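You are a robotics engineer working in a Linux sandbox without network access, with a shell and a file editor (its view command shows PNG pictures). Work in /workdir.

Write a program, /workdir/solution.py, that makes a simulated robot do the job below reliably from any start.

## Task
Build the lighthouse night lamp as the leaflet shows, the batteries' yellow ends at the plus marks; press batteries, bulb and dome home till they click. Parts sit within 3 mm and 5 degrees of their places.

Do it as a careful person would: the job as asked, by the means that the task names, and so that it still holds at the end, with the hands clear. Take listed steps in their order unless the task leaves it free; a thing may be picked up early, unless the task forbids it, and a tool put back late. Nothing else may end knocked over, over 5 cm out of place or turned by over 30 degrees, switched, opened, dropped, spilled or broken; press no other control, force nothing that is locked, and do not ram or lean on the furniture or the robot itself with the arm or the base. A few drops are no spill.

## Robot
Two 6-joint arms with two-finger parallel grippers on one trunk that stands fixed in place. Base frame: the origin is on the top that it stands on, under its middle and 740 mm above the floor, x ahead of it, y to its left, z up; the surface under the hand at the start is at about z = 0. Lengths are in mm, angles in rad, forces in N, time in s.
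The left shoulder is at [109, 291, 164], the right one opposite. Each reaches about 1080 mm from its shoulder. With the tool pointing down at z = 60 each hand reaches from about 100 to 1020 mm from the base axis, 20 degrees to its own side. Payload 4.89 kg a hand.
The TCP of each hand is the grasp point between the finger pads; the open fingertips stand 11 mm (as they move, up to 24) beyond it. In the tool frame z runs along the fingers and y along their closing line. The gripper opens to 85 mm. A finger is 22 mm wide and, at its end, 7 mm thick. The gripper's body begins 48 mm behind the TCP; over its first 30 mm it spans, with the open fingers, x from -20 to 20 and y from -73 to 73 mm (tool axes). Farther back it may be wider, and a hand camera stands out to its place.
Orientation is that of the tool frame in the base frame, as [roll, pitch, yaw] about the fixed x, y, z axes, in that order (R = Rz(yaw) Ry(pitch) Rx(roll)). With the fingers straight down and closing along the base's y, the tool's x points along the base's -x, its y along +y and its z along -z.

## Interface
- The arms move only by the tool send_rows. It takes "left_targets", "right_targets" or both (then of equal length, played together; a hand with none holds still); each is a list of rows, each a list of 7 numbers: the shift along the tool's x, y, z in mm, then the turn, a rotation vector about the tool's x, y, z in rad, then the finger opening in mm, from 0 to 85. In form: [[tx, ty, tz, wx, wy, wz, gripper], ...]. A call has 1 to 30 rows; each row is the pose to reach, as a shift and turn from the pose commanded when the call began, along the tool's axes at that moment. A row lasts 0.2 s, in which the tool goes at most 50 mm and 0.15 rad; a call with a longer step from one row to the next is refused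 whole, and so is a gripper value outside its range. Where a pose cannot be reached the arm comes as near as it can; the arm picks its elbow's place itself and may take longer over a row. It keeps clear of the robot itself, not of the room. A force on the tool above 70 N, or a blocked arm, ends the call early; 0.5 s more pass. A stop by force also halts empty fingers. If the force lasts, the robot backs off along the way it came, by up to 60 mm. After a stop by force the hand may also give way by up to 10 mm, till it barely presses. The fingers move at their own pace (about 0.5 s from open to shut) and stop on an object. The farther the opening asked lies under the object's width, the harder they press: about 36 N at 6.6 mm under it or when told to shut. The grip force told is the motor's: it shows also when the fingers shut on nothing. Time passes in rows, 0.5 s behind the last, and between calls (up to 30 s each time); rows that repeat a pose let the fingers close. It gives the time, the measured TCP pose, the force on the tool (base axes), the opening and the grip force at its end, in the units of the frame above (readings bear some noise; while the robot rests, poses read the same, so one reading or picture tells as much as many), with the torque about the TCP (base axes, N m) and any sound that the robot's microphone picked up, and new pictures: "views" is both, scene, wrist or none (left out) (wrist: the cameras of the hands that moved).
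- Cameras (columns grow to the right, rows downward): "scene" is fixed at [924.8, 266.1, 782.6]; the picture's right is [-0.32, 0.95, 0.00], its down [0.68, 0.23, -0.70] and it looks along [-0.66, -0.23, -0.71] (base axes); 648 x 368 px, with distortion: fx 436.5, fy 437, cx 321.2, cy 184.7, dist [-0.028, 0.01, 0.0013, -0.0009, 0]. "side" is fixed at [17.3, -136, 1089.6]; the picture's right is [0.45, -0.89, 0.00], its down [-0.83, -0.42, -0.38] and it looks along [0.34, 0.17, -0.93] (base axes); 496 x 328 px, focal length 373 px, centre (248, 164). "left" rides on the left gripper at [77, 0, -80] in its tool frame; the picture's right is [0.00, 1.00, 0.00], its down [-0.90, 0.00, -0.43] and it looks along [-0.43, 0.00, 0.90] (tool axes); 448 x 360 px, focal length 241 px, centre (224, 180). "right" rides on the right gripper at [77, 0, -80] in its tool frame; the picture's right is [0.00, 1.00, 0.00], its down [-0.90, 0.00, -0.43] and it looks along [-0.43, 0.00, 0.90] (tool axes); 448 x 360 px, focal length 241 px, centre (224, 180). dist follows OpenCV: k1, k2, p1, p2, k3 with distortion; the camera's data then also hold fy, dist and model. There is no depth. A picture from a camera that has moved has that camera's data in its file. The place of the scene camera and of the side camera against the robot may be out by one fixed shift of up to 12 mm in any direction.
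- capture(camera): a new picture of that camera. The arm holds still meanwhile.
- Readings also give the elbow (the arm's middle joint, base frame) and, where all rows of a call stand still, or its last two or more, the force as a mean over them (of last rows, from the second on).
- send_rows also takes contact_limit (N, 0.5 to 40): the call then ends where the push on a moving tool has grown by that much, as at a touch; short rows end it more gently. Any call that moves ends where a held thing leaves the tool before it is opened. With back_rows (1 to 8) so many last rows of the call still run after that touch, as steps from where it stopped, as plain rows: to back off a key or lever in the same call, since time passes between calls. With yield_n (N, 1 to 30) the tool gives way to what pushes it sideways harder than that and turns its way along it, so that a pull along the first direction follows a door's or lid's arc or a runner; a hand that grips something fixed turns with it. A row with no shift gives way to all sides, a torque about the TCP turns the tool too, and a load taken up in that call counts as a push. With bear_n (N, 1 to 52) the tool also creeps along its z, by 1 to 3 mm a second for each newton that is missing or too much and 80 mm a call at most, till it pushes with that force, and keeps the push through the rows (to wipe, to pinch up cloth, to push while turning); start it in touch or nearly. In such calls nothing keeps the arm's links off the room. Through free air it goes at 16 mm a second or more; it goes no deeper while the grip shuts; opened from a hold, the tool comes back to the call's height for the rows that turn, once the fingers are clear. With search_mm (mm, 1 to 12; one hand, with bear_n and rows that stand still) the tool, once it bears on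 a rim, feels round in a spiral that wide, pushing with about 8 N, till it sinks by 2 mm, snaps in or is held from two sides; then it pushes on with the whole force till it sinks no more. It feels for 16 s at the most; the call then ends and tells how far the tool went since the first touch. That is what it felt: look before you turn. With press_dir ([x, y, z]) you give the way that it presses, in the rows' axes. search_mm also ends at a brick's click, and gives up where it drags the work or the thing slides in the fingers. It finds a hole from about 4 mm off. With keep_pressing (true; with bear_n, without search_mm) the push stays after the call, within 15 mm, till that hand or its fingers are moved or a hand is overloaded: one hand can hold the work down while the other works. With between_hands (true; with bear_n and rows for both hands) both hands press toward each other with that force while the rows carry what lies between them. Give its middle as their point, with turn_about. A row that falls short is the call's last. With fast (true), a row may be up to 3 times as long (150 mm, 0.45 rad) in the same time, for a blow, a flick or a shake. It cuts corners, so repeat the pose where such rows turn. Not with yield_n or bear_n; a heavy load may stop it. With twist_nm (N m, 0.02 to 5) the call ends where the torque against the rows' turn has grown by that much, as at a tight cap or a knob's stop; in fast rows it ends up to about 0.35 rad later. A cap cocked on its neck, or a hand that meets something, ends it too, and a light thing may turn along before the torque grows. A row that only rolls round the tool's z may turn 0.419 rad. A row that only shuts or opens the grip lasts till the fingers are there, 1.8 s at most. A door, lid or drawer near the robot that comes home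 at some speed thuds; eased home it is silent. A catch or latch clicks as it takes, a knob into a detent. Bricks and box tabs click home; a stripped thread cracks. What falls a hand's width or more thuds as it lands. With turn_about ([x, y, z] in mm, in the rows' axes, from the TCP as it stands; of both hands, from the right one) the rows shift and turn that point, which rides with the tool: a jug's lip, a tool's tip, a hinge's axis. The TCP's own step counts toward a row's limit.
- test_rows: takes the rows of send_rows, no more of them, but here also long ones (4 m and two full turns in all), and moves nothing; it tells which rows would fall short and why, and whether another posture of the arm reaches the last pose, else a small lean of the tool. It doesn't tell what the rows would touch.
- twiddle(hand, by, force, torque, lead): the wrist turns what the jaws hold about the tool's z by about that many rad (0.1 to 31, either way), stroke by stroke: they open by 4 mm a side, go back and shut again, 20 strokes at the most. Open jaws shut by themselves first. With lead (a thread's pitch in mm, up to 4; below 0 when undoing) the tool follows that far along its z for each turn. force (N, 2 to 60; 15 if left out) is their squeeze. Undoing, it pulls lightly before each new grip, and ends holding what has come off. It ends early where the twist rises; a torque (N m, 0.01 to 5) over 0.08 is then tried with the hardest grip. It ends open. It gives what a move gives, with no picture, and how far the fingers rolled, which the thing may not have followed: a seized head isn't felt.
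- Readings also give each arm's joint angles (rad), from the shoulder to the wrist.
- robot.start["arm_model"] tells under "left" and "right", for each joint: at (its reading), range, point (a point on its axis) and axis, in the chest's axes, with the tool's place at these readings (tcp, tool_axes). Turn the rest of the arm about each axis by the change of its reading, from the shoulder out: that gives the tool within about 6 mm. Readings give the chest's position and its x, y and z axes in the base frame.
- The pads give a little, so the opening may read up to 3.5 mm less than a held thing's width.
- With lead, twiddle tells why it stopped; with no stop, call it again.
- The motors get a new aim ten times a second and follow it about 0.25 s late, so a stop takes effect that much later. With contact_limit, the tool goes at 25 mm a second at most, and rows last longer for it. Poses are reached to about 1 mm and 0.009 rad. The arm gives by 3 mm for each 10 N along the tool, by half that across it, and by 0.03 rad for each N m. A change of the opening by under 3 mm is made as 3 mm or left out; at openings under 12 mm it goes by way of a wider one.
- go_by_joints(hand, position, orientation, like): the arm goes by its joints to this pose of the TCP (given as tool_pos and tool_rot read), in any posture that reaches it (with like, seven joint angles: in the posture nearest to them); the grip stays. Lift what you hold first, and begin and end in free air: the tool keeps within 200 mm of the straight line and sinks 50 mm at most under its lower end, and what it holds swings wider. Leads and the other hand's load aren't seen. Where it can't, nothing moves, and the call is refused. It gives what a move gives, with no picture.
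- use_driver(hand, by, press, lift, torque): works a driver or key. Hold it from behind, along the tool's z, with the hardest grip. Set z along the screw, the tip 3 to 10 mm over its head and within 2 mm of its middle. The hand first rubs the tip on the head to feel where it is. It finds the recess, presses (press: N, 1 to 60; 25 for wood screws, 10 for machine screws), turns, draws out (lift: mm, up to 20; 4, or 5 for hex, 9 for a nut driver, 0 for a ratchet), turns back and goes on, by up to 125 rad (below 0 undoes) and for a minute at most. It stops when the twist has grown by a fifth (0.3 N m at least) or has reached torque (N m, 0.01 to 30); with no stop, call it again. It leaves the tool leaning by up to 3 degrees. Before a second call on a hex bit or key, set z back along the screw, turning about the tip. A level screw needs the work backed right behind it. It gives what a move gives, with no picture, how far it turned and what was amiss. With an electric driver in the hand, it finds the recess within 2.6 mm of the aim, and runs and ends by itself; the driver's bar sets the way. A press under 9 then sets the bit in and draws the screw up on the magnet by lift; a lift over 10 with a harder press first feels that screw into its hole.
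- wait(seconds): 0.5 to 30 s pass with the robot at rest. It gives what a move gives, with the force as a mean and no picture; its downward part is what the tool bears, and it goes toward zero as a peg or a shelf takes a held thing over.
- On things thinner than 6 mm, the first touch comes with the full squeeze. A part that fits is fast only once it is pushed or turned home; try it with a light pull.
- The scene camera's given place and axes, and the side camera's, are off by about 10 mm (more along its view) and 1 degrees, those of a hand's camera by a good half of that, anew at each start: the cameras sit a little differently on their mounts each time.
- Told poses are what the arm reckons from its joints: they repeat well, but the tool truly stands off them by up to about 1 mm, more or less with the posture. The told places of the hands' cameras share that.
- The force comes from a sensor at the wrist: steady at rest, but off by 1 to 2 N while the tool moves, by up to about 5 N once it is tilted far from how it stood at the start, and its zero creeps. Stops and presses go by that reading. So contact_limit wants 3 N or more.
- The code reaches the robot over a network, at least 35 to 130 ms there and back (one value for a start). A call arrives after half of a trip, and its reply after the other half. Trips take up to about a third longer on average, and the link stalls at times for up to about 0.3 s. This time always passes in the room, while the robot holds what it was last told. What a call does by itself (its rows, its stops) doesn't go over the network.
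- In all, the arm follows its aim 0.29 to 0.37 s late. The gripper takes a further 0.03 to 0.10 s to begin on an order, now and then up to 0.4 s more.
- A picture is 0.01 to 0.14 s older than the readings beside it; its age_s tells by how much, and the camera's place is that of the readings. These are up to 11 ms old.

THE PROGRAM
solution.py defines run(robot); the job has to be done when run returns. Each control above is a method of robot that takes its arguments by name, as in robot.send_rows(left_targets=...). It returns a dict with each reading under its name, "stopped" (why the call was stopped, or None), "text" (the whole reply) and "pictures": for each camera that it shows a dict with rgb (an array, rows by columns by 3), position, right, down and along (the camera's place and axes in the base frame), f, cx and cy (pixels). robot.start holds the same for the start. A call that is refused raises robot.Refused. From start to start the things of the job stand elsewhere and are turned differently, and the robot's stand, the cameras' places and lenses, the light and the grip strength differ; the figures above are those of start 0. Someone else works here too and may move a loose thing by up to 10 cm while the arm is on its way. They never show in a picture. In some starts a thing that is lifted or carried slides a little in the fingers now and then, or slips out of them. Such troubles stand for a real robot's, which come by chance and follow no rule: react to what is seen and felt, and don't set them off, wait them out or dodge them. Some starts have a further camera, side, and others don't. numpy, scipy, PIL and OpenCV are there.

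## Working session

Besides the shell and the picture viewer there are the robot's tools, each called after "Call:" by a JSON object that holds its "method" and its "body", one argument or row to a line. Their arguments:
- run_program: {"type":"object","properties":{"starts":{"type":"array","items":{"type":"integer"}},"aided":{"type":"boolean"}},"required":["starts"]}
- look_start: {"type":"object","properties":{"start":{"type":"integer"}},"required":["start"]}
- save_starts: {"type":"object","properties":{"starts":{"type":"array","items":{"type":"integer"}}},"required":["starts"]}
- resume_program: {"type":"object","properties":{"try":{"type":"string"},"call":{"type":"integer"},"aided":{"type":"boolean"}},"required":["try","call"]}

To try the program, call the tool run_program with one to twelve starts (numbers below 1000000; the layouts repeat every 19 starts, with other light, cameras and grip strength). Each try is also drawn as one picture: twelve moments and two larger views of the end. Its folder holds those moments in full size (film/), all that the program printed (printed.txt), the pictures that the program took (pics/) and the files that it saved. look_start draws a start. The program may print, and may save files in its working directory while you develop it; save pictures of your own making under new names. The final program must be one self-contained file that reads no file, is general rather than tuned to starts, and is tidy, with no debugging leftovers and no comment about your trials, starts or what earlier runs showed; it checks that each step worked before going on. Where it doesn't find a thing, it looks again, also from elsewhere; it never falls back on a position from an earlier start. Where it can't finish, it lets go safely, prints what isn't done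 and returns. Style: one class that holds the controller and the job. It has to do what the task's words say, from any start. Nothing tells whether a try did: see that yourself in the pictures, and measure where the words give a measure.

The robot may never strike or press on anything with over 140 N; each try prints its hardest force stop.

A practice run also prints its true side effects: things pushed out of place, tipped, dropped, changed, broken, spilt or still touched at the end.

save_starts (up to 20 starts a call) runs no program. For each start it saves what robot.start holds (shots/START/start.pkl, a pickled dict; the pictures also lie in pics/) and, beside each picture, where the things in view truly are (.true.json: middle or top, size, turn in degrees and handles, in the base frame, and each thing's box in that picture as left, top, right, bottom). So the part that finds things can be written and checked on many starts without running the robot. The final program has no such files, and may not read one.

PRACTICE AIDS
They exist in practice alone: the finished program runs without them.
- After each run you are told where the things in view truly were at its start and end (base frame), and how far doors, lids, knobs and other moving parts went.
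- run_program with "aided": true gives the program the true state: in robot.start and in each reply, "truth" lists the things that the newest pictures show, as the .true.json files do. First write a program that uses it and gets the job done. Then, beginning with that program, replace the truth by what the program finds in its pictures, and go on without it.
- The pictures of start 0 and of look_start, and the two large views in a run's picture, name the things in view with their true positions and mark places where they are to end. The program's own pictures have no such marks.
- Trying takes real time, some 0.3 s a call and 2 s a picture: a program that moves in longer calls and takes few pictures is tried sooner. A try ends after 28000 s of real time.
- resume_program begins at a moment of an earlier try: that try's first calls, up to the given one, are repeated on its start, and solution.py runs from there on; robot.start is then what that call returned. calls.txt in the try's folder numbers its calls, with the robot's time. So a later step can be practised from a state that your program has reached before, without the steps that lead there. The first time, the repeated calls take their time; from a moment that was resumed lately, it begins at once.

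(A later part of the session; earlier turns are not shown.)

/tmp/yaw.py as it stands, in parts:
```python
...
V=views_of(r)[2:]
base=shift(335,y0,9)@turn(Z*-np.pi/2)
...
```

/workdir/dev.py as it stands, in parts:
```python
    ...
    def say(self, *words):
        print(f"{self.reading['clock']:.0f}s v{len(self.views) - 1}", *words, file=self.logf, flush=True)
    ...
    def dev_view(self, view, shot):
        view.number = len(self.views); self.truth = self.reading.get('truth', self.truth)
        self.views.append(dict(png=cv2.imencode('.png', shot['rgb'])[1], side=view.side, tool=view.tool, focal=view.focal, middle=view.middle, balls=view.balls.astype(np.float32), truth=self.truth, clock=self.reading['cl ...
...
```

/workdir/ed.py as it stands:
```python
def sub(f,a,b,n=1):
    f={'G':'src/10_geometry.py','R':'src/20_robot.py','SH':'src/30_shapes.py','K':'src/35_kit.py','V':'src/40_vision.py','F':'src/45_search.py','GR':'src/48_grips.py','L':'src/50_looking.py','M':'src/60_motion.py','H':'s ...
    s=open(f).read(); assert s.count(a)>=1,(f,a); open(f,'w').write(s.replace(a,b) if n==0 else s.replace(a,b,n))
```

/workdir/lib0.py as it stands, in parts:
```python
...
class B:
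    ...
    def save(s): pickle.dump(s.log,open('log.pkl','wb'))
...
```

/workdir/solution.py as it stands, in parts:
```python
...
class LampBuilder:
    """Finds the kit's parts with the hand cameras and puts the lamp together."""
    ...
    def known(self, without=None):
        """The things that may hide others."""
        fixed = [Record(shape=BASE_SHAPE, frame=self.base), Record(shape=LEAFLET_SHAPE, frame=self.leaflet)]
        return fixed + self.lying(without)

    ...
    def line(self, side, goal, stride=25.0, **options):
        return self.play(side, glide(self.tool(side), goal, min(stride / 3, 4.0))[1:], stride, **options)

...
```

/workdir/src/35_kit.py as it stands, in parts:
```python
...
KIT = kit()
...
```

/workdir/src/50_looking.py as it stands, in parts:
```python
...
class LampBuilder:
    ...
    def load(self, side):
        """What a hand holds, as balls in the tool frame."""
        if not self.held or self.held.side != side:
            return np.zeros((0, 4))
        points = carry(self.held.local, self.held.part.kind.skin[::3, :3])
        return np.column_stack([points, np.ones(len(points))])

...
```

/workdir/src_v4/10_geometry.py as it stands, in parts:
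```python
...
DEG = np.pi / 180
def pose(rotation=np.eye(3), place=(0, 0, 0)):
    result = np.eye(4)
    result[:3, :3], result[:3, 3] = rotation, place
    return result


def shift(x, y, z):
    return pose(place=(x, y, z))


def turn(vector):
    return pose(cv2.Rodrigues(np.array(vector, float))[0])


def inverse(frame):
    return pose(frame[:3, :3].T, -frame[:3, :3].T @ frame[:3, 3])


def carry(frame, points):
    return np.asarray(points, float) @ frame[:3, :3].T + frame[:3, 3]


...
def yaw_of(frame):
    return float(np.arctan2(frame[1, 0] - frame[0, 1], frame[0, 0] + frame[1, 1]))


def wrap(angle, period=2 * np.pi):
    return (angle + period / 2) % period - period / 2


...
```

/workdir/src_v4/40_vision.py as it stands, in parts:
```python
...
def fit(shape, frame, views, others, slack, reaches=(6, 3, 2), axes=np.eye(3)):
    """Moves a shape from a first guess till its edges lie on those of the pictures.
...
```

```bash
cd /workdir; cat > /tmp/yaw2.py <<'E'
import sys
src=open('/tmp/yaw.py').read().split("for name in")[0]
exec(src)
kind=[k for k in KIT if k.name=='narrowest ring'][0]
tl=pose(np.column_stack([[0,1,0],[-0.9026,0,-0.4305],[-0.4305,0,0.9026]]),(77,0,-80))
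from PIL import ImageDraw
sheet=Image.new('RGB',(448*4,720)); k=0
for v in V:
    if int(lo)<=v.n<=int(hi) and k<8:
        tool=v.tool@inverse(tl)
        im=Image.open(f'runs/{r}/pics/{v.n:03d}_{v.side}.png').convert('RGB'); ImageDraw.Draw(im).text((4,4),str(v.n),fill=(0,255,0)); sheet.paste(im,((k%4)*448,(k//4)*360)); k+=1
        loose=shift(320,210,9)@turn(Z*-np.pi/2)
        f=fit(kind.shape,loose,[v],[],[2,2,1,0.01,0.01,0.15],(8,6,4,3,2,2))
        print(v.n,v.side,'tool',tool[:3,3].round(0),'tool yaw %.1f'%(np.arctan2(tool[1,1],tool[0,1])/DEG),'| loose fit %.2f yaw %.1f'%(f.score,yaw_of(f.frame)/DEG),(f.frame-loose)[:3,3].round(1))
sheet.save('v/a.png')
E
sed -i 's/^exec(src)/lo,hi=sys.argv[3:5]\nexec(src)/' /tmp/yaw2.py; python3 /tmp/yaw2.py 024_start209 20 411 440
```

```text
left [0.4 0.4 0. ] -90.01 [ 1.   6.1 -5.3]
right [-0.1 -0.8  0. ] -89.94 [ 7.1  1.7 -9.8]
413 left tool [350.  63. 157.] tool yaw -179.8 | loose fit 0.12 yaw -90.2 [-0.6 -0.2 -0. ]
415 left tool [328. 211.  77.] tool yaw 104.8 | loose fit 0.77 yaw -89.4 [-0.1 -0.3  0.8]
417 left tool [318. 215.  77.] tool yaw 15.3 | loose fit 0.79 yaw -90.3 [ 0.5 -0.1  0.6]
421 left tool [320. 209.  89.] tool yaw 89.9 | loose fit 0.76 yaw -90.0 [-0.3 -0.5  0.6]
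429 left tool [349.  84. 188.] tool yaw 90.1 | loose fit 0.02 yaw -90.1 [-0.4  0.2  0. ]
431 left tool [349.  83. 159.] tool yaw 89.6 | loose fit 0.02 yaw -89.6 [-0.4  0.1 -0. ]
436 left tool [349.  83. 200.] tool yaw 89.6 | loose fit 0.02 yaw -89.5 [0.2 0.1 0. ]
439 left tool [339.  97. 184.] tool yaw 30.4 | loose fit 0.00 yaw -90.0 [0. 0. 0.]
```

View /workdir/v/a.png

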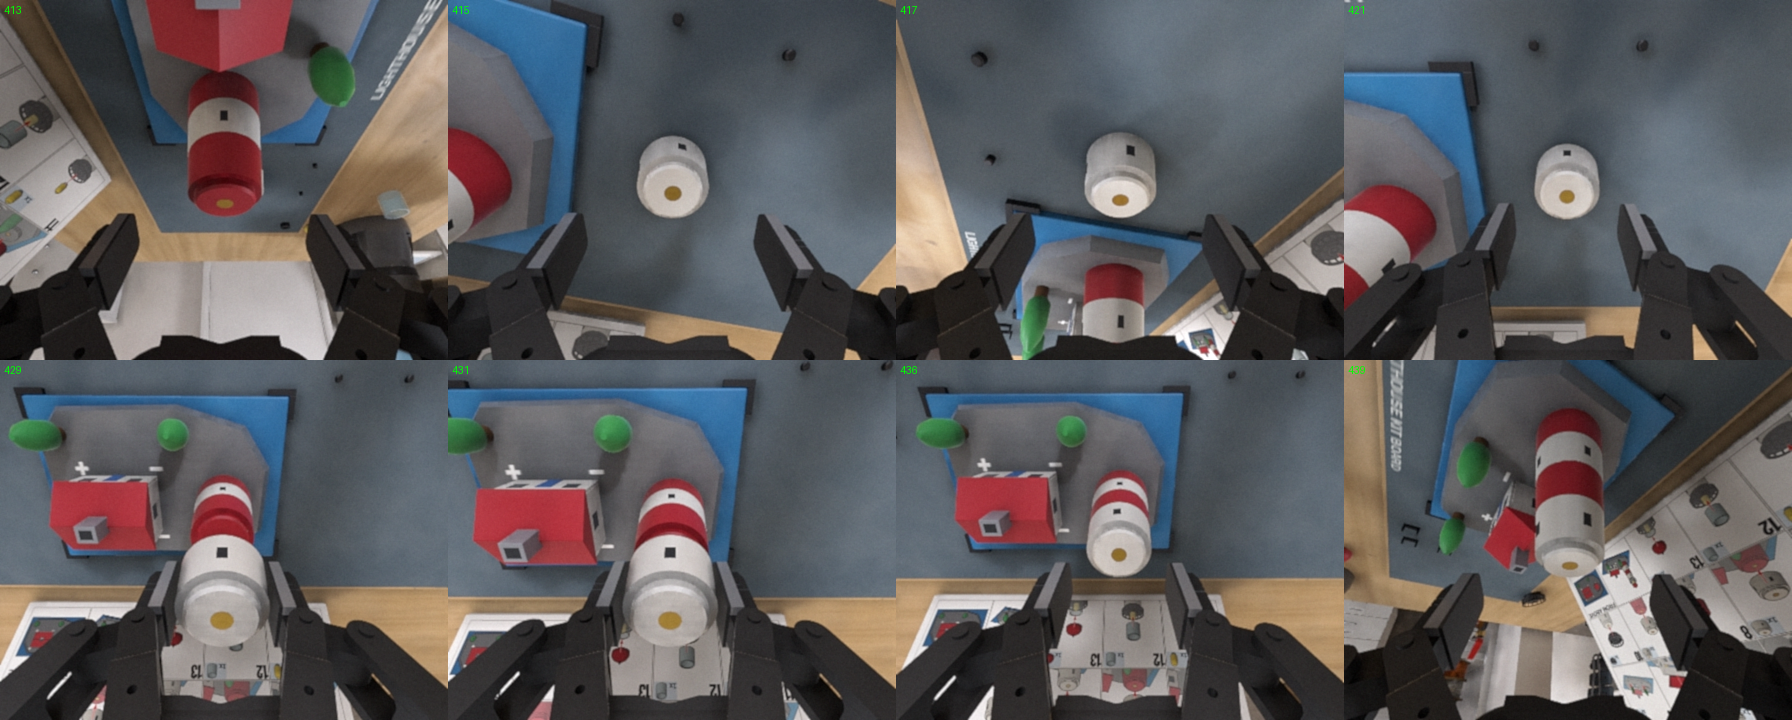

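```bash
cd /workdir; cat > /tmp/yaw3.py <<'E'
import sys,json,glob
run=sys.argv[1]; n=int(run.split('start')[1])
t=[t for t in json.load(open(f'/workdir/shots/{n%19}/pics/000_scene.true.json')) if 'island base' in t['name']] if isinstance(json.load(open(f'/workdir/shots/{n%19}/pics/000_scene.true.json')),list) else [t for t in json.load(open(f'/workdir/shots/{n%19}/pics/000_scene.true.json'))['things'] if 'island base' in t['name']]
sys.argv=[sys.argv[0],run,str(t[0]['centre'][1])]
import io,contextlib
with contextlib.redirect_stdout(io.StringIO()):
    exec(open('/tmp/yaw.py').read().split("for name in")[0])
out=[]
for name in ('second widest ring','narrowest ring'):
    kind=[k for k in KIT if k.name==name][0]
    goal=base@kind.places[0]
    for a,b in zip(V[50:],V[51:]):
        ok=all(60<carry(inverse(v.camera),carry(goal,kind.centre))[2]<260 for v in (a,b))
        if not ok: continue
        if abs(np.degrees(np.arcsin(-b.camera[2,2]))-35)>14: continue
        f=fit(kind.shape,goal,[a,b],[],[2,2,1.5,0.03,0.03,0.05],(5,3,2))
        if f.score>0.5:
            res=[]
            for d in (0,-5,5,-8,8,12):
                g=fit(kind.shape,goal@turn(Z*d*DEG),[a,b],[],[2,2,1.5,0.03,0.03,0.05],(5,3,2))
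                res.append(yaw_of(inverse(goal)@g.frame)/DEG)
            out.append('%d %.2f '%(a.n,f.score)+' '.join('%5.1f'%x for x in res)); break
print(n,' | '.join(out))
E
ls -d runs/024_start* runs/025_start* | xargs -n1 basename | xargs -P2 -n1 python3 /tmp/yaw3.py 2>&1 | sort
```

```text
                                  ~^^^
    sys.argv=[sys.argv[0],run,str(t[0]['centre'][1])]
  File "/tmp/yaw3.py", line 4, in <module>
200 437 0.63  -0.1  -2.3   0.5  -9.0   7.0  11.0 | 499 0.69   0.0  -0.6   1.0  -7.7   8.0  11.5
201 448 0.72  -0.1  -0.8   0.7  -7.0   7.3  11.7 | 510 0.77  -0.2  -1.0   0.7  -6.1   7.4  11.4
202 350 0.79   0.4  -4.4   0.9  -6.9   7.3  11.5 | 413 0.58  -0.5  -1.1   0.2  -5.9   7.2  11.4
203 363 0.67   0.6  -3.9   2.5  -7.4   7.4  12.0 | 419 0.61   0.3  -1.2   2.2  -6.6   7.1  11.9
204 551 0.70  -0.2  -3.5   1.9  -6.9   7.9  11.6 | 615 0.63   0.2  -0.3   0.7  -7.4   7.9  11.4
205 332 0.72  -0.5  -2.7   3.3  -7.7   7.4  11.6 | 392 0.70  -0.4  -0.9   1.8  -7.1   7.1  12.0
206 361 0.69  -0.3  -2.3   3.4  -7.5   7.8  11.2 | 421 0.62  -0.2  -0.6   3.5  -6.7   7.6  10.8
207 324 0.82  -0.1  -0.4   0.9  -7.7   6.9  11.9 | 383 0.55  -0.6  -1.1   2.0  -7.3   7.2  10.9
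209 378 0.71   0.6  -2.3   1.8  -7.2   7.2  12.1 | 436 0.67   2.7  -3.4   4.1  -7.4   4.8  11.6
210 366 0.74   0.3  -3.3   3.6  -7.4   6.6  12.2 | 446 0.74  -0.0  -3.1   0.8  -8.7   7.7  11.0
211 339 0.75   0.0  -1.0   3.8  -7.3   6.8  11.3 | 400 0.59   0.5  -0.6   1.3  -7.2   8.2  11.7
212 358 0.78  -0.4  -2.3   2.9  -6.4   6.5  11.6 | 419 0.63   0.1  -1.7   2.5  -6.3   7.4  11.9
213 358 0.74   0.5  -3.6   1.2  -7.2   7.9  12.3 | 419 0.68   0.2  -1.0   0.9  -6.2   5.7  11.8
214 334 0.78  -0.1  -4.3   2.0  -7.0   7.6  12.1 | 392 0.67  -0.1  -1.6   1.2  -7.0   6.7  10.4
215 386 0.68   0.9  -5.1   1.3  -7.5   6.9  12.6 | 450 0.75  -0.2  -3.8   1.6  -6.9   7.0  11.9
216 400 0.72  -0.0  -1.1   4.4  -6.9   7.0  10.1 | 466 0.69  -0.6  -1.5   1.1  -7.5   7.8  11.4
217 340 0.75   0.1  -4.0   3.4  -6.9   7.8  12.1 | 401 0.76  -0.2  -2.3   3.7  -7.2   7.0  11.2
227 441 0.71   0.3  -3.4   1.5  -8.0   7.9  12.3 | 500 0.62   0.1  -2.8   1.0  -7.8   7.8  12.0
300 387 0.81  -0.3  -0.7   3.1  -7.5   8.0  12.6 | 445 0.67   0.6  -0.3   1.0  -7.6   5.7  10.9
301 379 0.82   0.0  -4.0   0.4  -7.2   6.8  12.1 | 439 0.63   0.3  -0.6   0.9  -7.8   7.9  10.8
302 377 0.75  -0.6  -2.6   3.3  -6.8   6.2  11.1 | 439 0.74   0.5  -1.7   2.3  -7.4   7.4  11.1
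304 358 0.85   0.4  -1.5   1.0  -7.2   5.8  10.1 | 419 0.69   0.2  -1.5   0.9  -7.9   6.6  11.4
IndexError: list index out of range
Traceback (most recent call last):
```

```bash
cd /workdir; cat ed.py; cat mk.py; ls src; cp -r src src_v5; cat lg.sh
```

```text
def sub(f,a,b,n=1):
    f={'G':'src/10_geometry.py','R':'src/20_robot.py','SH':'src/30_shapes.py','K':'src/35_kit.py','V':'src/40_vision.py','F':'src/45_search.py','GR':'src/48_grips.py','L':'src/50_looking.py','M':'src/60_motion.py','H':'src/70_handling.py','D':'dev.py'}.get(f,f)
    s=open(f).read(); assert s.count(a)>=1,(f,a); open(f,'w').write(s.replace(a,b) if n==0 else s.replace(a,b,n))
import sys,glob,re
s=''.join(open(f).read() for f in sorted(glob.glob('src/*.py')))
if 'final' in sys.argv:
    s=''.join(l for l in s.splitlines(True) if '#DEV' not in l)
else:
    s=s.replace('#DEVCODE\n',open('dev.py').read())
    for f in sys.argv[1:]: s+=open(f).read()
open('solution.py','w').write(s)
compile(s,'solution.py','exec')
10_geometry.py
20_robot.py
30_shapes.py
35_kit.py
40_vision.py
45_search.py
48_grips.py
50_looking.py
60_motion.py
70_handling.py
#!/bin/bash
# lg.sh RUN FROM TO : compact log
sed -n "/$2/,/$3/p" runs/$1/dev.txt | grep -v -E "STOP/SOUND.*bear_n" | sed -E 's/T\[/[/; s/ +/ /g; s/\.0,/,/g; s/\.0\]/]/g; s/stopped in row/row/; s/\[\]$//; s/\[ /[/g; s/-0\. /0 /g; s/0\. /0 /g; s/ skew 0 / /' | cut -c1-${4:-190}
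```

```bash
cd /workdir; python3 - <<'E'
from ed import sub
sub('F','''    if kind.folds == 2:
        angle = max(angle, abs(wrap(yaw_of(inverse(goal) @ frame), np.pi)))
''','''    if kind.folds:
        angle = max(angle, abs(wrap(yaw_of(inverse(goal) @ frame), 2 * np.pi / kind.folds)))
''')
E
grep -n -A14 "def look_over" src/70_handling.py; grep -n -B3 -A6 "view = Record(image" src/50_looking.py; sed -n 1,200p dev.py | head -90
```

```text
316:    def look_over(self, part, views=()):
317-        """Looks at a part in its seat from above and from the side, and gives what the views show."""
318-        kind, views = part.kind, list(views)
319-        for elevation in (60, 35)[len(views):]:
320-            views += filter(None, [self.look_at(carry(part.frame, kind.centre), 110 + 0.9 * kind.size.max(), elevation * DEG,
321-                                                unlike=views, without=part)])
322-        found = max((fit(kind.shape, shift(0, 0, raised) @ part.frame, views, self.known(part), [2, 2, 1.5, 0.03, 0.03, 0.05],
323-                         (5, 3, 2)) for raised in (0, kind.depth)), key=lambda f: f.score)
324-        self.dev_part('built', part, found, views) #DEV
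325-        if found.score > LIKELY:
326-            part.frame = found.frame
327-        return found
328-
329-    def verify(self, part, goal, views=()):
330-        return self.look_over(part, views).score > LIKELY and self.sits(part, goal)
65-                 np.column_stack([carry(tool, hand[:, :3]), hand[:, 3] + 1.2])]
66-        balls += [beads(SHOULDER * flip * [1, 1, 0], SHOULDER * flip, 7, 70) for flip in MIRROR.values()]
67-        image = cv2.GaussianBlur(shot["rgb"].astype(np.float32), (0, 0), 0.6) * self.gain[side]
68:        view = Record(image=image, side=side, tool=tool, camera=tool @ self.lens[side], focal=shot["f"],
69-                      middle=np.array([shot["cx"], shot["cy"]]) - 0.5, balls=np.vstack(balls), fields={}, carried=[])
70-        self.dev_view(view, shot) #DEV
71-        return view
72-
73-    def get_bearings(self, side):
74-        """Finds the base, and with it how one hand's camera sits and what it takes for grey; gives the views."""
    NM = {'battery': 'lamp battery', 'house': 'keeper house', 'roof': 'house roof', 'tree': 'poplar tree', 'gallery': 'lantern gallery', 'bulb': 'lantern bulb', 'tube': 'lantern tube', 'dome': 'lantern dome'}

    def dev_init(self):
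        self.views, self.events, self.truth, self.calls = [], [], [], 0
        np.set_printoptions(suppress=True, linewidth=200)
        self.logf = open('dev.txt', 'w')
    def say(self, *words):
        print(f"{self.reading['clock']:.0f}s v{len(self.views) - 1}", *words, file=self.logf, flush=True)
    def sound(self):
        import re
        return re.findall(r'(?i)[^\n]*(?:sound|click|thud|crack|hear)[^\n]*', self.reading['text'])
    def dev_call(self, side, options):
        self.calls += 1
        if self.reading['stopped'] and not options.get('contact_limit', 9) < 5 or self.sound():
            self.say('  STOP/SOUND', side, options, (self.reading['stopped'] or '')[:150], self.sound())
    def dev_view(self, view, shot):
        view.number = len(self.views); self.truth = self.reading.get('truth', self.truth)
        self.views.append(dict(png=cv2.imencode('.png', shot['rgb'])[1], side=view.side, tool=view.tool, focal=view.focal, middle=view.middle, balls=view.balls.astype(np.float32), truth=self.truth, clock=self.reading['clock'], width=self.width(view.side)))
    def dev_truth(self, kind, frame):
        name, mid = self.NM.get(kind.name, kind.name.replace(' ring', ' tower ring')), carry(frame, [0, 0, max(top_of(s) for s in kind.solids) / 2])
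        ts = [t for t in self.truth if t['name'] == name]
        if not ts: return ''
        t = min(ts, key=lambda t: np.linalg.norm(mid - t['centre']))
        return f"T{t['centre']} err{(mid - t['centre']).round(1)} tilt {t['tilt']} yaw {t['yaw']}"
    def dev_event(self, what, kind, frame, views, others, **more):
        self.events.append(dict(what=what, kind=kind, frame=frame, views=[v.number for v in views], others=[(getattr(o, 'kind', None) and o.kind.name or ('base' if o.shape is BASE_SHAPE else 'leaflet'), o.frame) for o in others], **more))
    def dev_part(self, what, part, found, views=()):
        if not what and found.score > LIKELY: return
        f = found.frame
        self.dev_event(what, part.kind.name, f, views, self.known(part), start=part.frame)
        self.say(what or 'neighbour', part.kind.name, f"sc {found.score:.2f} sh {found.shown:.1f} rest {getattr(found, 'rest', '-')}", carry(f, part.kind.centre).round(1), 'd', (carry(f, part.kind.centre) - carry(part.frame, part.kind.centre)).round(1), f"tilt {np.degrees(np.arccos(np.clip(f[2, 2], -1, 1))):.1f} yaw {np.degrees(yaw_of(f)):.1f}", self.dev_truth(part.kind, f))
    def dev_short(self, side, poses, answer):
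        k = int(re.search(r'row (\d+)', answer).group(1)) - 1; sc = self.scene(side, parked=False); o = []
        for t in poses[max(k - 1, 0):k + 1]:
            q = joints_for(side, t); o += [None] if q is None else [q.round(3).tolist(), clearance(side, q, self.width(side), sc)[0].round(1)]
        self.say('SHORT', side, k, o, self.joints(OTHER[side]).round(2), answer[answer.find('(row'):][:90])
    def dev_final(self):
        for az in (180, 100, 260):
            v = self.look_at(carry(self.base, (-30, 0, 110)), 230, 40 * DEG, azimuth=az * DEG, screens=False)
            if v: self.say('final', [(p.kind.name[:8], round(j.score, 2), round(j.shown, 1)) for p in self.parts for j in [judge(p.shape, p.frame, [v], self.known(p))] if j.shown > .2])
        for az in (180, 90):
            v = self.look_at(carry(self.base, (*TOWER_AT, 165)), 130, 30 * DEG, azimuth=az * DEG, screens=False)
    def dev_hold(self, f, view):
        kind, old = self.held.part.kind, self.held.gripped
        self.dev_event('hold', kind.name, f.frame, [view], [], start=view.tool @ old)
        self.say('  hold', 'SLID' if f.slid else '', f"sc {f.score:.2f} sh {f.shown:.2f} {(carry(inverse(view.tool) @ f.frame, kind.centre) - carry(old, kind.centre)).round(1)} {np.degrees(turn_between(inverse(old), inverse(f.frame) @ view.tool)).round()} w {self.width(view.side)}", self.dev_truth(kind, f.frame))
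    def dev_work(self):
        try:
            self.work()
        finally:
            self.dev_end()
    def dev_aim(self, below, found, nominal, views, others):
        self.dev_event('aim', below.kind.name if hasattr(below, 'kind') else 'base' if below.shape is BASE_SHAPE else 'holder', found.frame, views, others, start=nominal)
        self.say('  aim', f"sc {found.score:.2f} sh {found.shown:.2f}", (found.frame - nominal)[:3, 3].round(2), round(np.degrees(wrap(yaw_of(found.frame) - yaw_of(nominal))), 2))
    def dev_plan(self, part, plan, direct):
        if plan is None: return self.say('plan', part.kind.name, None)
        pick, put = part.frame @ plan.grip.local, plan.goal @ plan.grip.local
        self.say('plan', part.kind.name, 'direct' if direct else f'stage {plan.goal[:3, 3].round()}', plan.side, f"cost {plan.cost:.2f} w {plan.grip.width}/{plan.opening:.0f} skew {plan.grip.skew} lean {np.degrees(np.arccos(min(1, -pick[2, 2]))):.0f}/{np.degrees(np.arccos(min(1, -put[2, 2]))):.0f}", plan.grip.local[:3, 3].round(1))
    def dev_end(self):
        import pickle, time
        pickle.dump(dict(views=self.views, events=self.events, lens=self.lens, gain=self.gain, base=self.base, leaflet=self.leaflet), open('log.pkl', 'wb'))
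        print('clock', round(self.reading['clock']), 'cpu', round(time.process_time()), 'calls', self.calls, 'views', len(self.views))
```

```bash
cd /workdir; python3 - <<'E'
s=open('/tmp/yaw3.py').read()
a=s.index("            res=[]"); b=s.index("            out.append")
s=s[:a]+'''            res=[]
            for d in (0,-5,6,-9,12,-17):
                gs=[fit(kind.shape,shift(0,0,h)@goal@turn(Z*(d+sp)*DEG),[a,b],[],[2,2,1.5,0.03,0.03,0.05],(5,3,2)) for h in (0,6) for sp in range(-15,16,5)]
                g=max(gs,key=lambda f:f.score)
                res.append(yaw_of(inverse(goal)@g.frame)/DEG)
                if d==0: gap=g.score-max([x.score for x in gs if abs(yaw_of(inverse(g.frame)@x.frame))>3.5*DEG])
            res.append(gap*100)
'''+s[b:]
s=s.replace("t=[t for t","n0=n\nt=[t for t").replace("str(t[0]['centre'][1])","str(t[0]['centre'][1] if t else -80)")
open('/tmp/yaw4.py','w').write(s)
E
ls -d runs/024_start* runs/025_start* | xargs -n1 basename | xargs -P2 -n1 python3 /tmp/yaw4.py 2>&1 | sort
```

```text
200 437 0.63  -0.1  -0.1  -0.0  -0.0   0.1  -0.4   3.9 | 499 0.69   0.0   0.0   0.2   0.2  -0.3  -0.2   4.4
201 448 0.72  -0.8  -0.8  -0.4  -0.4  -0.3  -0.2   4.9 | 510 0.77  -1.0  -1.0  -0.8  -0.8  -0.6  -0.7   3.6
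202 350 0.79   0.4   0.4   0.5   0.5   0.7   0.3   3.0 | 413 0.58  -0.5  -0.5  -1.0  -1.0  -0.8  -0.7   4.6
203 363 0.67   0.6   0.6   0.7   0.7   0.9  -0.8   1.3 | 419 0.61   0.3   0.3   0.6   0.6  -0.3   0.0   4.1
204 551 0.70  -0.2  -0.2  -0.6  -0.6   0.1  -0.3   4.1 | 615 0.63   0.2   0.2  -0.2  -0.2  -0.1   0.0   3.7
205 332 0.72  -0.5  -0.5  -0.2  -0.2  -1.6  -1.1   2.4 | 392 0.70  -0.4  -0.4  -0.2  -0.2  -0.1  -0.5   4.9
206 361 0.69  -0.3  -0.3  -0.8  -0.8  -0.7  -0.6   1.6 | 421 0.62  -0.2  -0.2  -0.5  -0.5  -0.1  -0.5   2.1
207 324 0.82  -0.4  -0.4  -0.0  -0.0  -0.3  -0.3   4.4 | 383 0.55  -0.6  -0.6  -0.5  -0.5  -0.3  -0.7   3.1
209 378 0.71   0.6   0.6  -1.3  -1.3  -1.0  -0.6   2.9 | 436 0.67   2.7   2.7   4.3   4.3   3.1   1.3   3.8
210 366 0.74   0.3   0.3   0.4   0.4   0.3   0.2   2.6 | 446 0.74  -0.0  -0.0   0.1   0.1   0.3  -0.3   5.8
211 339 0.75   0.0   0.0  -0.8  -0.8  -0.6  -0.4   2.6 | 400 0.59   0.5   0.5   0.5   0.5  -0.1   0.1   3.2
212 358 0.78  -0.4  -0.4  -1.5  -1.5  -1.3  -1.2   3.9 | 419 0.63   0.1   0.1   0.1   0.1  -0.7  -0.3   4.0
213 358 0.74   0.5   0.5   0.6   0.6   0.3   0.4   4.7 | 419 0.68   0.2   0.2   0.4   0.4  -0.2  -0.0   5.3
214 334 0.78  -0.1  -0.1  -0.5  -0.5  -0.5  -0.3   1.9 | 392 0.67  -0.1  -0.1   0.0   0.0  -0.9  -0.6   5.6
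215 386 0.68   0.9   0.9   1.0   1.0   0.7   0.7   2.5 | 450 0.75  -0.2  -0.2  -0.7  -0.7   0.2  -0.4   2.3
216 400 0.72  -0.0  -0.0   0.1   0.1   0.7  -0.1   1.0 | 466 0.69  -1.5  -1.5  -0.3  -0.3  -1.1  -1.0   4.4
217 340 0.75   0.1   0.1   0.4   0.4  -0.9  -0.6   2.2 | 401 0.76  -0.2  -0.2  -0.2  -0.2   0.2  -0.9   2.4
218 323 0.83  -0.2  -0.2  -0.5  -0.5  -0.4  -0.4   3.6 | 408 0.81  -0.4  -0.4  -1.0  -1.0  -0.9  -0.7   4.3
227 441 0.71   0.3   0.3   0.6   0.6   0.8  -0.3   2.7 | 500 0.62   0.1   0.1   0.3   0.3  -0.3  -0.1   3.8
300 387 0.81  -0.3  -0.3  -0.3  -0.3  -0.5  -0.5   3.7 | 445 0.67   0.6   0.6   0.7   0.7   0.8   0.4   5.5
301 379 0.82   0.4   0.4   0.1   0.1  -0.0  -0.0   3.7 | 439 0.63   0.9   0.9   0.4   0.4   0.5   0.1   4.9
302 377 0.75  -0.2  -0.2  -1.5  -1.5  -1.3  -1.1   1.0 | 439 0.74   0.5   0.5   1.0   1.0  -0.6  -0.3   4.4
304 358 0.85   0.4   0.4   0.5   0.5   0.6   0.2   4.6 | 419 0.69   0.9   0.9  -0.5  -0.5   0.5  -0.0   5.0
```

```bash
cd /workdir; python3 - <<'E'
from ed import sub
sub('H','''        found = max((fit(kind.shape, shift(0, 0, raised) @ part.frame, views, self.known(part), [2, 2, 1.5, 0.03, 0.03, 0.05],
                         (5, 3, 2)) for raised in (0, kind.depth)), key=lambda f: f.score)
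''','''        # A ring's turn shows only in its small windows, which a fit has to start close to.
        spins = range(-15, 16, 5) if kind.folds == 4 else (0,)
        starts = [shift(0, 0, raised) @ part.frame @ turn(Z * spin * DEG) for raised in (0, kind.depth) for spin in spins]
        found = max((fit(kind.shape, start, views, self.known(part), [2, 2, 1.5, 0.03, 0.03, 0.05], (5, 3, 2))
                     for start in starts), key=lambda f: f.score)
''')
sub('L','''        view = Record(image=image, side=side, tool=tool, camera=tool @ self.lens[side], focal=shot["f"],
                      middle=np.array([shot["cx"], shot["cy"]]) - 0.5, balls=np.vstack(balls), fields={}, carried=[])
        self.dev_view(view, shot) #DEV
        return view
''','''        view = Record(image=image, side=side, tool=tool, camera=tool @ self.lens[side], focal=shot["f"], #DEV
                      middle=np.array([shot["cx"], shot["cy"]]) - 0.5, balls=np.vstack(balls), fields={}, carried=[]) #DEV
        self.dev_view(view, shot) #DEV
        return view #DEV
        return Record(image=image, side=side, tool=tool, camera=tool @ self.lens[side], focal=shot["f"],
                      middle=np.array([shot["cx"], shot["cy"]]) - 0.5, balls=np.vstack(balls), fields={}, carried=[])
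''')
E
cat > x_twist.py <<'E'


_let_go = LampBuilder.let_go
def twisted_let_go(self):
    part = self.held.part
    frame = self.tool(self.held.side) @ self.held.local
    if part.kind.folds == 4 and frame[2, 3] > 40 and not hasattr(part, 'twisted'):
        part.twisted, side = True, self.held.side
        by = (7 if part.kind.name.startswith('second') else -11) * DEG
        middle = frame[:3, 3]
        self.line(side, shift(*middle) @ turn(Z * by) @ shift(*-middle) @ self.tool(side), 3)
        self.say('TWISTED', part.kind.name, by / DEG)
    _let_go(self)
LampBuilder.let_go = twisted_let_go
E
python3 mk.py x_twist.py; tail -25 solution.py | head -12
```

```text
        if plan is None: return self.say('plan', part.kind.name, None)
        pick, put = part.frame @ plan.grip.local, plan.goal @ plan.grip.local
        self.say('plan', part.kind.name, 'direct' if direct else f'stage {plan.goal[:3, 3].round()}', plan.side, f"cost {plan.cost:.2f} w {plan.grip.width}/{plan.opening:.0f} skew {plan.grip.skew} lean {np.degrees(np.arccos(min(1, -pick[2, 2]))):.0f}/{np.degrees(np.arccos(min(1, -put[2, 2]))):.0f}", plan.grip.local[:3, 3].round(1))
    def dev_end(self):
        import pickle, time
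        pickle.dump(dict(views=self.views, events=self.events, lens=self.lens, gain=self.gain, base=self.base, leaflet=self.leaflet), open('log.pkl', 'wb'))
        print('clock', round(self.reading['clock']), 'cpu', round(time.process_time()), 'calls', self.calls, 'views', len(self.views))

def run(robot):
    LampBuilder(robot).work()
def run(robot): LampBuilder(robot).dev_work() #DEV
```

Call:
{"method": "run_program", "body": {
  "starts": [209,216,302],
  "aided": true
}}

```text
start 209: the program ran to its end; ended at 1363 s after 769 calls; force stops 0; side effects: none; picture: runs/026_start209/film.png
truly, at the start (base frame, mm): keeper house middle [419.0, -185.0, 29.0], turned 54.0 degrees; house roof middle [395.0, -300.0, 32.0], turned -90.0 degrees; widest tower ring middle [390.0, 188.0, 27.0], turned 89.0 degrees; second widest tower ring middle [483.0, 390.0, 24.0], turned 159.0 degrees; second narrowest tower ring middle [442.0, 295.0, 27.0], turned 36.0 degrees; narrowest tower ring middle [320.0, 210.0, 27.0], turned -90.0 degrees; lantern gallery middle [485.0, -305.0, 17.0], turned 107.0 degrees; lantern tube middle [87.0, 281.0, 16.0], turned -94.0 degrees; poplar tree middle [151.0, -119.0, 28.0], turned 50.0 degrees; poplar tree middle [149.0, 166.0, 28.0], turned -81.0 degrees; lamp battery middle [160.0, -56.0, 7.0], turned 162.0 degrees; lamp battery middle [130.0, -160.0, 7.0], turned 2.0 degrees; lantern bulb middle [183.0, 390.0, 7.0], turned -90.0 degrees; lantern dome middle [125.0, -302.0, 16.0], turned 68.0 degrees; lighthouse leaflet middle [600.0, 20.0, 133.0], turned -90.0 degrees; lighthouse island base middle [335.0, 20.0, 26.0], turned -90.0 degrees
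truly, at the end (base frame, mm): keeper house middle [352.0, -20.0, 49.0], turned 90.0 degrees; house roof middle [352.0, -20.0, 86.0], turned -90.0 degrees; widest tower ring middle [350.0, 83.0, 47.0], turned 71.0 degrees; second widest tower ring middle [350.0, 83.0, 77.0], turned -90.0 degrees; second narrowest tower ring middle [350.0, 83.0, 107.0], turned 7.0 degrees; narrowest tower ring middle [350.0, 83.0, 137.0], turned -90.0 degrees; lantern gallery middle [350.0, 83.0, 160.0], turned 116.0 degrees; lantern tube middle [350.0, 83.0, 177.0], turned -121.0 degrees; poplar tree middle [283.0, -71.0, 57.0], turned 66.0 degrees; poplar tree middle [283.0, 41.0, 57.0], turned -89.0 degrees; lamp battery middle [367.0, -20.0, 40.0], turned -90.0 degrees; lamp battery middle [336.0, -20.0, 40.0], turned -90.0 degrees; lantern bulb middle [350.0, 83.0, 174.0], turned 28.0 degrees; lantern dome middle [350.0, 83.0, 204.0], turned 109.0 degrees
The lamp is built.
clock 1362 cpu 84 calls 725 views 169

start 216: the program ran to its end; ended at 1318 s after 779 calls; force stops 0; side effects: none; picture: runs/026_start216/film.png
truly, at the start (base frame, mm): keeper house middle [438.0, -277.0, 29.0], turned 87.0 degrees; house roof middle [399.0, -441.0, 32.0], turned -156.0 degrees; widest tower ring middle [414.0, 139.0, 27.0], turned 14.0 degrees; second widest tower ring middle [320.0, 205.0, 27.0], turned -90.0 degrees; second narrowest tower ring middle [434.0, 296.0, 27.0], turned 101.0 degrees; narrowest tower ring middle [320.0, 110.0, 27.0], turned -90.0 degrees; lantern gallery middle [305.0, -405.0, 20.0], turned -90.0 degrees; lantern tube middle [83.0, 280.0, 16.0], turned 157.0 degrees; poplar tree middle [142.0, -196.0, 28.0], turned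 72.0 degrees; poplar tree middle [146.0, -81.0, 28.0], turned -66.0 degrees; lamp battery middle [230.0, -275.0, 20.0], turned -90.0 degrees; lamp battery middle [177.0, -294.0, 7.0], turned -96.0 degrees; lantern bulb middle [180.0, 217.0, 7.0], turned -148.0 degrees; lantern dome middle [211.0, -484.0, 20.0], turned -121.0 degrees; lighthouse leaflet middle [596.0, -81.0, 133.0], turned -89.0 degrees; lighthouse island base middle [335.0, -80.0, 26.0], turned -90.0 degrees
truly, at the end (base frame, mm): keeper house middle [351.0, -121.0, 49.0], turned 90.0 degrees; house roof middle [351.0, -121.0, 86.0], turned -90.0 degrees; widest tower ring middle [349.0, -17.0, 47.0], turned 0.0 degrees; second widest tower ring middle [349.0, -17.0, 77.0], turned -90.0 degrees; second narrowest tower ring middle [349.0, -18.0, 107.0], turned 60.0 degrees; narrowest tower ring middle [349.0, -18.0, 137.0], turned -90.0 degrees; lantern gallery middle [349.0, -18.0, 160.0], turned -65.0 degrees; lantern tube middle [349.0, -18.0, 177.0], turned 112.0 degrees; poplar tree middle [284.0, -172.0, 57.0], turned 85.0 degrees; poplar tree middle [283.0, -59.0, 57.0], turned -81.0 degrees; lamp battery middle [367.0, -121.0, 40.0], turned -90.0 degrees; lamp battery middle [336.0, -121.0, 40.0], turned -90.0 degrees; lantern bulb middle [349.0, -18.0, 174.0], turned 107.0 degrees; lantern dome middle [349.0, -18.0, 204.0], turned -49.0 degrees
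The lamp is built.
clock 1318 cpu 66 calls 736 views 170

start 302: the program ran to its end; ended at 1048 s after 648 calls; force stops 0; side effects: none; picture: runs/026_start302/film.png
truly, at the start (base frame, mm): keeper house middle [395.0, -280.0, 29.0], turned -90.0 degrees; house roof middle [440.0, -441.0, 32.0], turned 46.0 degrees; widest tower ring middle [398.0, 119.0, 27.0], turned 78.0 degrees; second widest tower ring middle [456.0, 290.0, 27.0], turned -6.0 degrees; second narrowest tower ring middle [430.0, 192.0, 27.0], turned 88.0 degrees; narrowest tower ring middle [320.0, 110.0, 27.0], turned -90.0 degrees; lantern gallery middle [305.0, -405.0, 20.0], turned -90.0 degrees; lantern tube middle [96.0, 214.0, 16.0], turned -83.0 degrees; poplar tree middle [57.0, 120.0, 28.0], turned 61.0 degrees; poplar tree middle [287.0, 296.0, 37.0], turned -115.0 degrees; lamp battery middle [170.0, -175.0, 7.0], turned 6.0 degrees; lamp battery middle [150.0, -53.0, 7.0], turned -18.0 degrees; lantern bulb middle [147.0, 237.0, 7.0], turned 22.0 degrees; lantern dome middle [239.0, -455.0, 25.0], turned -7.0 degrees; lighthouse leaflet middle [594.0, -127.0, 133.0], turned -88.0 degrees; lighthouse island base middle [335.0, -80.0, 26.0], turned -90.0 degrees
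truly, at the end (base frame, mm): keeper house middle [351.0, -121.0, 49.0], turned -90.0 degrees; house roof middle [351.0, -121.0, 86.0], turned 90.0 degrees; widest tower ring middle [350.0, -17.0, 47.0], turned 60.0 degrees; second widest tower ring middle [349.0, -17.0, 77.0], turned 0.0 degrees; second narrowest tower ring middle [349.0, -17.0, 107.0], turned 64.0 degrees; narrowest tower ring middle [349.0, -17.0, 137.0], turned -90.0 degrees; lantern gallery middle [349.0, -17.0, 160.0], turned -62.0 degrees; lantern tube middle [349.0, -18.0, 177.0], turned -113.0 degrees; poplar tree middle [282.0, -59.0, 57.0], turned 75.0 degrees; poplar tree middle [283.0, -172.0, 57.0], turned -174.0 degrees; lamp battery middle [367.0, -121.0, 40.0], turned -90.0 degrees; lamp battery middle [336.0, -121.0, 40.0], turned -90.0 degrees; lantern bulb middle [349.0, -17.0, 174.0], turned 169.0 degrees; lantern dome middle [349.0, -18.0, 204.0], turned 80.0 degrees
The lamp is built.
clock 1048 cpu 45 calls 620 views 151
```

```bash
cd /workdir; for n in 209 216 302; do echo == $n; grep -E "TWISTED|(built|plan|locate|found).*(second widest|v[0-9]+ [a-z]+ narrowest| narrowest ring)" runs/026_start$n/dev.txt | grep -v "second narrowest" | sed -E 's/ +/ /g' | cut -c1-200; done
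```

```text
== 209
83s v13 found second widest ring sc 0.77 sh 2.0 rest - [483.5 390.2 22.6] d [0. 0. 0.] tilt 13.9 yaw 69.5 T[483.0, 390.0, 24.0] err[ 0.5 0.2 -1.5] tilt 15 yaw 159.0
83s v13 found narrowest ring sc 0.59 sh 2.5 rest - [319.4 209.6 27.5] d [0. 0. 0.] tilt 0.4 yaw 0.2 T[320.0, 210.0, 27.0] err[-0.6 -0.4 0.4] tilt 0 yaw -90.0
539s v71 found second widest ring sc 0.70 sh 3.0 rest - [532.8 341.3 18.4] d [0. 0. 0.] tilt 0.7 yaw 76.1 T[533.0, 341.0, 18.0] err[-0.2 0.3 0.3] tilt 0 yaw 166.0
547s v73 plan second widest ring direct left cost 0.31 w 53/63 skew 0 lean 0/0 [ 0. 0. 24.1]
586s v76 TWISTED second widest ring 7.0
597s v78 built second widest ring sc 0.65 sh 2.0 rest - [349.1 84. 77.5] d [-0.4 -0.1 0.3] tilt 0.6 yaw -83.0 T[349.0, 84.0, 77.0] err[ 0.1 -0. 0.4] tilt 0 yaw -173.0
605s v80 plan second widest ring stage [330. 330. 9.] left cost 0.38 w 53/63 skew 0 lean 1/0 [ 0. 0. 24.1]
644s v84 plan second widest ring direct left cost 0.34 w 53/63 skew 0 lean 0/0 [ 0. 0. 24.1]
680s v89 built second widest ring sc 0.61 sh 2.0 rest - [350.1 83.9 77.1] d [0.4 0.1 0. ] tilt 0.9 yaw -89.6 T[350.0, 83.0, 77.0] err[0.1 0.9 0. ] tilt 0 yaw -90.0
735s v98 plan narrowest ring direct left cost 0.27 w 45/55 skew 0 lean 0/0 [ 0. 0. 25.5]
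767s v101 TWISTED narrowest ring -11.0
778s v103 built narrowest ring sc 0.55 sh 2.0 rest - [348.9 82.8 137.1] d [-0.3 -0.6 0.1] tilt 1.2 yaw -100.4 T[349.0, 82.0, 137.0] err[-0.1 0.8 -0. ] tilt 0 yaw -100.0
786s v105 plan narrowest ring stage [345. 240. 9.] left cost 0.37 w 45/55 skew 0 lean 1/0 [ 0. 0. 25.5]
821s v109 plan narrowest ring direct left cost 0.28 w 45/55 skew 0 lean 0/0 [ 0. 0. 25.5]
863s v114 built narrowest ring sc 0.55 sh 2.0 rest - [349.2 83.3 137.1] d [-0.1 0.8 0.1] tilt 1.4 yaw -89.9 T[349.0, 83.0, 137.0] err[ 0.2 0.3 -0. ] tilt 0 yaw -90.0
== 216
80s v13 found second widest ring sc 0.71 sh 2.8 rest - [319.6 204.6 27.3] d [0. 0. 0.] tilt 0.8 yaw -0.6 T[320.0, 205.0, 27.0] err[-0.4 -0.4 0.2] tilt 0 yaw -90.0
80s v13 found narrowest ring sc 0.72 sh 2.6 rest - [318.5 109.1 27.4] d [0. 0. 0.] tilt 1.1 yaw 0.2 T[320.0, 110.0, 27.0] err[-1.5 -0.9 0.3] tilt 0 yaw -90.0
544s v72 plan second widest ring direct left cost 0.34 w 53/63 skew 0 lean 0/0 [ 0. 0. 24.1]
581s v75 TWISTED second widest ring 7.0
591s v77 built second widest ring sc 0.75 sh 2.0 rest - [348.7 -16.2 77.2] d [ 0.6 -0.4 0.4] tilt 0.5 yaw -83.3 T[349.0, -17.0, 77.0] err[-0.3 0.8 0.1] tilt 0 yaw -82.0
600s v79 plan second widest ring stage [404. 185. 9.] left cost 0.37 w 53/63 skew 0 lean 0/0 [ 0. 0. 24.1]
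630s v83 plan second widest ring direct left cost 0.31 w 53/63 skew 0 lean 0/0 [ 0. 0. 24.1]
667s v88 built second widest ring sc 0.74 sh 2.0 rest - [348.7 -16.6 77.4] d [-0.1 -0.7 0.6] tilt 0.5 yaw -89.9 T[349.0, -17.0, 77.0] err[-0.3 0.4 0.3] tilt 0 yaw -89.0
721s v97 plan narrowest ring direct left cost 0.30 w 45/55 skew 0 lean 0/0 [ 0. 0. 25.5]
747s v100 TWISTED narrowest ring -11.0
757s v102 built narrowest ring sc 0.54 sh 2.0 rest - [348.3 -17.6 136.9] d [-0.5 -0.6 0. ] tilt 0.8 yaw -101.1 T[348.0, -18.0, 137.0] err[ 0.3 0.4 -0.2] tilt 0 yaw -101.0
764s v104 plan narrowest ring stage [344. 140. 9.] left cost 0.36 w 45/55 skew 0 lean 1/0 [ 0. 0. 25.5]
797s v108 plan narrowest ring direct left cost 0.28 w 45/55 skew 0 lean 0/0 [ 0. 0. 25.5]
834s v113 built narrowest ring sc 0.70 sh 2.0 rest - [348.5 -17.7 136.8] d [-0.3 0.1 -0.1] tilt 0.8 yaw -89.4 T[349.0, -18.0, 137.0] err[-0.5 0.3 -0.3] tilt 0 yaw -89.0
== 302
77s v13 found second widest ring sc 0.76 sh 3.0 rest - [455.4 290.3 27.4] d [0. 0. 0.] tilt 0.8 yaw -5.5 T[456.0, 290.0, 27.0] err[-0.6 0.3 0.3] tilt 0 yaw -6.0
77s v13 found narrowest ring sc 0.72 sh 2.4 rest - [319.9 110.4 26.5] d [0. 0. 0.] tilt 1.1 yaw 1.4 T[320.0, 110.0, 27.0] err[-0.1 0.4 -0.6] tilt 0 yaw -90.0
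445s v64 plan second widest ring direct left cost 0.30 w 53/63 skew 0 lean 0/0 [ 0. 0. 24.1]
472s v67 TWISTED second widest ring 7.0
480s v69 built second widest ring sc 0.71 sh 2.0 rest - [349. -15.9 77.2] d [0. 0.2 0.2] tilt 0.4 yaw -82.5 T[349.0, -16.0, 77.0] err[-0. 0.1 0.1] tilt 0 yaw 7.0
488s v71 plan second widest ring stage [ 150. -175. 0.] left cost 0.37 w 53/63 skew 0 lean 1/0 [ 0. 0. 24.1]
522s v75 plan second widest ring direct left cost 0.29 w 53/63 skew 0 lean 0/0 [ 0. 0. 24.1]
556s v80 built second widest ring sc 0.74 sh 2.0 rest - [349.5 -16.6 77.1] d [ 0.5 -0.4 0.1] tilt 0.4 yaw -90.2 T[349.0, -17.0, 77.0] err[0.5 0.4 0. ] tilt 0 yaw -1.0
606s v89 plan narrowest ring direct left cost 0.31 w 45/55 skew 0 lean 0/0 [ 0. 0. 25.5]
634s v92 TWISTED narrowest ring -11.0
642s v94 built narrowest ring sc 0.77 sh 2.0 rest - [350. -16.9 137.2] d [0. 0.5 0.4] tilt 0.6 yaw -100.9 T[350.0, -17.0, 137.0] err[0. 0.1 0.1] tilt 0 yaw -101.0
650s v96 plan narrowest ring stage [345. 140. 9.] left cost 0.28 w 45/55 skew 0 lean 0/0 [ 0. 0. 25.5]
683s v100 plan narrowest ring direct left cost 0.30 w 45/55 skew 0 lean 0/0 [ 0. 0. 25.5]
716s v105 built narrowest ring sc 0.70 sh 2.0 rest - [350.1 -16.3 136.9] d [-0.4 0.3 0.1] tilt 1.0 yaw -89.9 T[350.0, -16.0, 137.0] err[ 0.1 -0.3 -0.2] tilt 0 yaw -90.0
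```

```bash
cd /workdir; python3 mk.py final; cp solution.py final_v2.py; diff final_v1.py solution.py; md5sum solution.py; grep -n -i -E "dev|truth|open\(|pickle" solution.py; python3 -m pyflakes solution.py 2>&1 | head
```

```text
916,917c916,917
<     if kind.folds == 2:
<         angle = max(angle, abs(wrap(yaw_of(inverse(goal) @ frame), np.pi)))
---
>     if kind.folds:
>         angle = max(angle, abs(wrap(yaw_of(inverse(goal) @ frame), 2 * np.pi / kind.folds)))
1072c1072
<         view = Record(image=image, side=side, tool=tool, camera=tool @ self.lens[side], focal=shot["f"],
---
>         return Record(image=image, side=side, tool=tool, camera=tool @ self.lens[side], focal=shot["f"],
1074d1073
<         return view
1715,1716c1714,1718
<         found = max((fit(kind.shape, shift(0, 0, raised) @ part.frame, views, self.known(part), [2, 2, 1.5, 0.03, 0.03, 0.05],
<                          (5, 3, 2)) for raised in (0, kind.depth)), key=lambda f: f.score)
---
>         # A ring's turn shows only in its small windows, which a fit has to start close to.
>         spins = range(-15, 16, 5) if kind.folds == 4 else (0,)
>         starts = [shift(0, 0, raised) @ part.frame @ turn(Z * spin * DEG) for raised in (0, kind.depth) for spin in spins]
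>         found = max((fit(kind.shape, start, views, self.known(part), [2, 2, 1.5, 0.03, 0.03, 0.05], (5, 3, 2))
>                      for start in starts), key=lambda f: f.score)
b9ca0c6b298eb3ad16ea3664f5fbd047  solution.py
python3.13: No module named pyflakes
```

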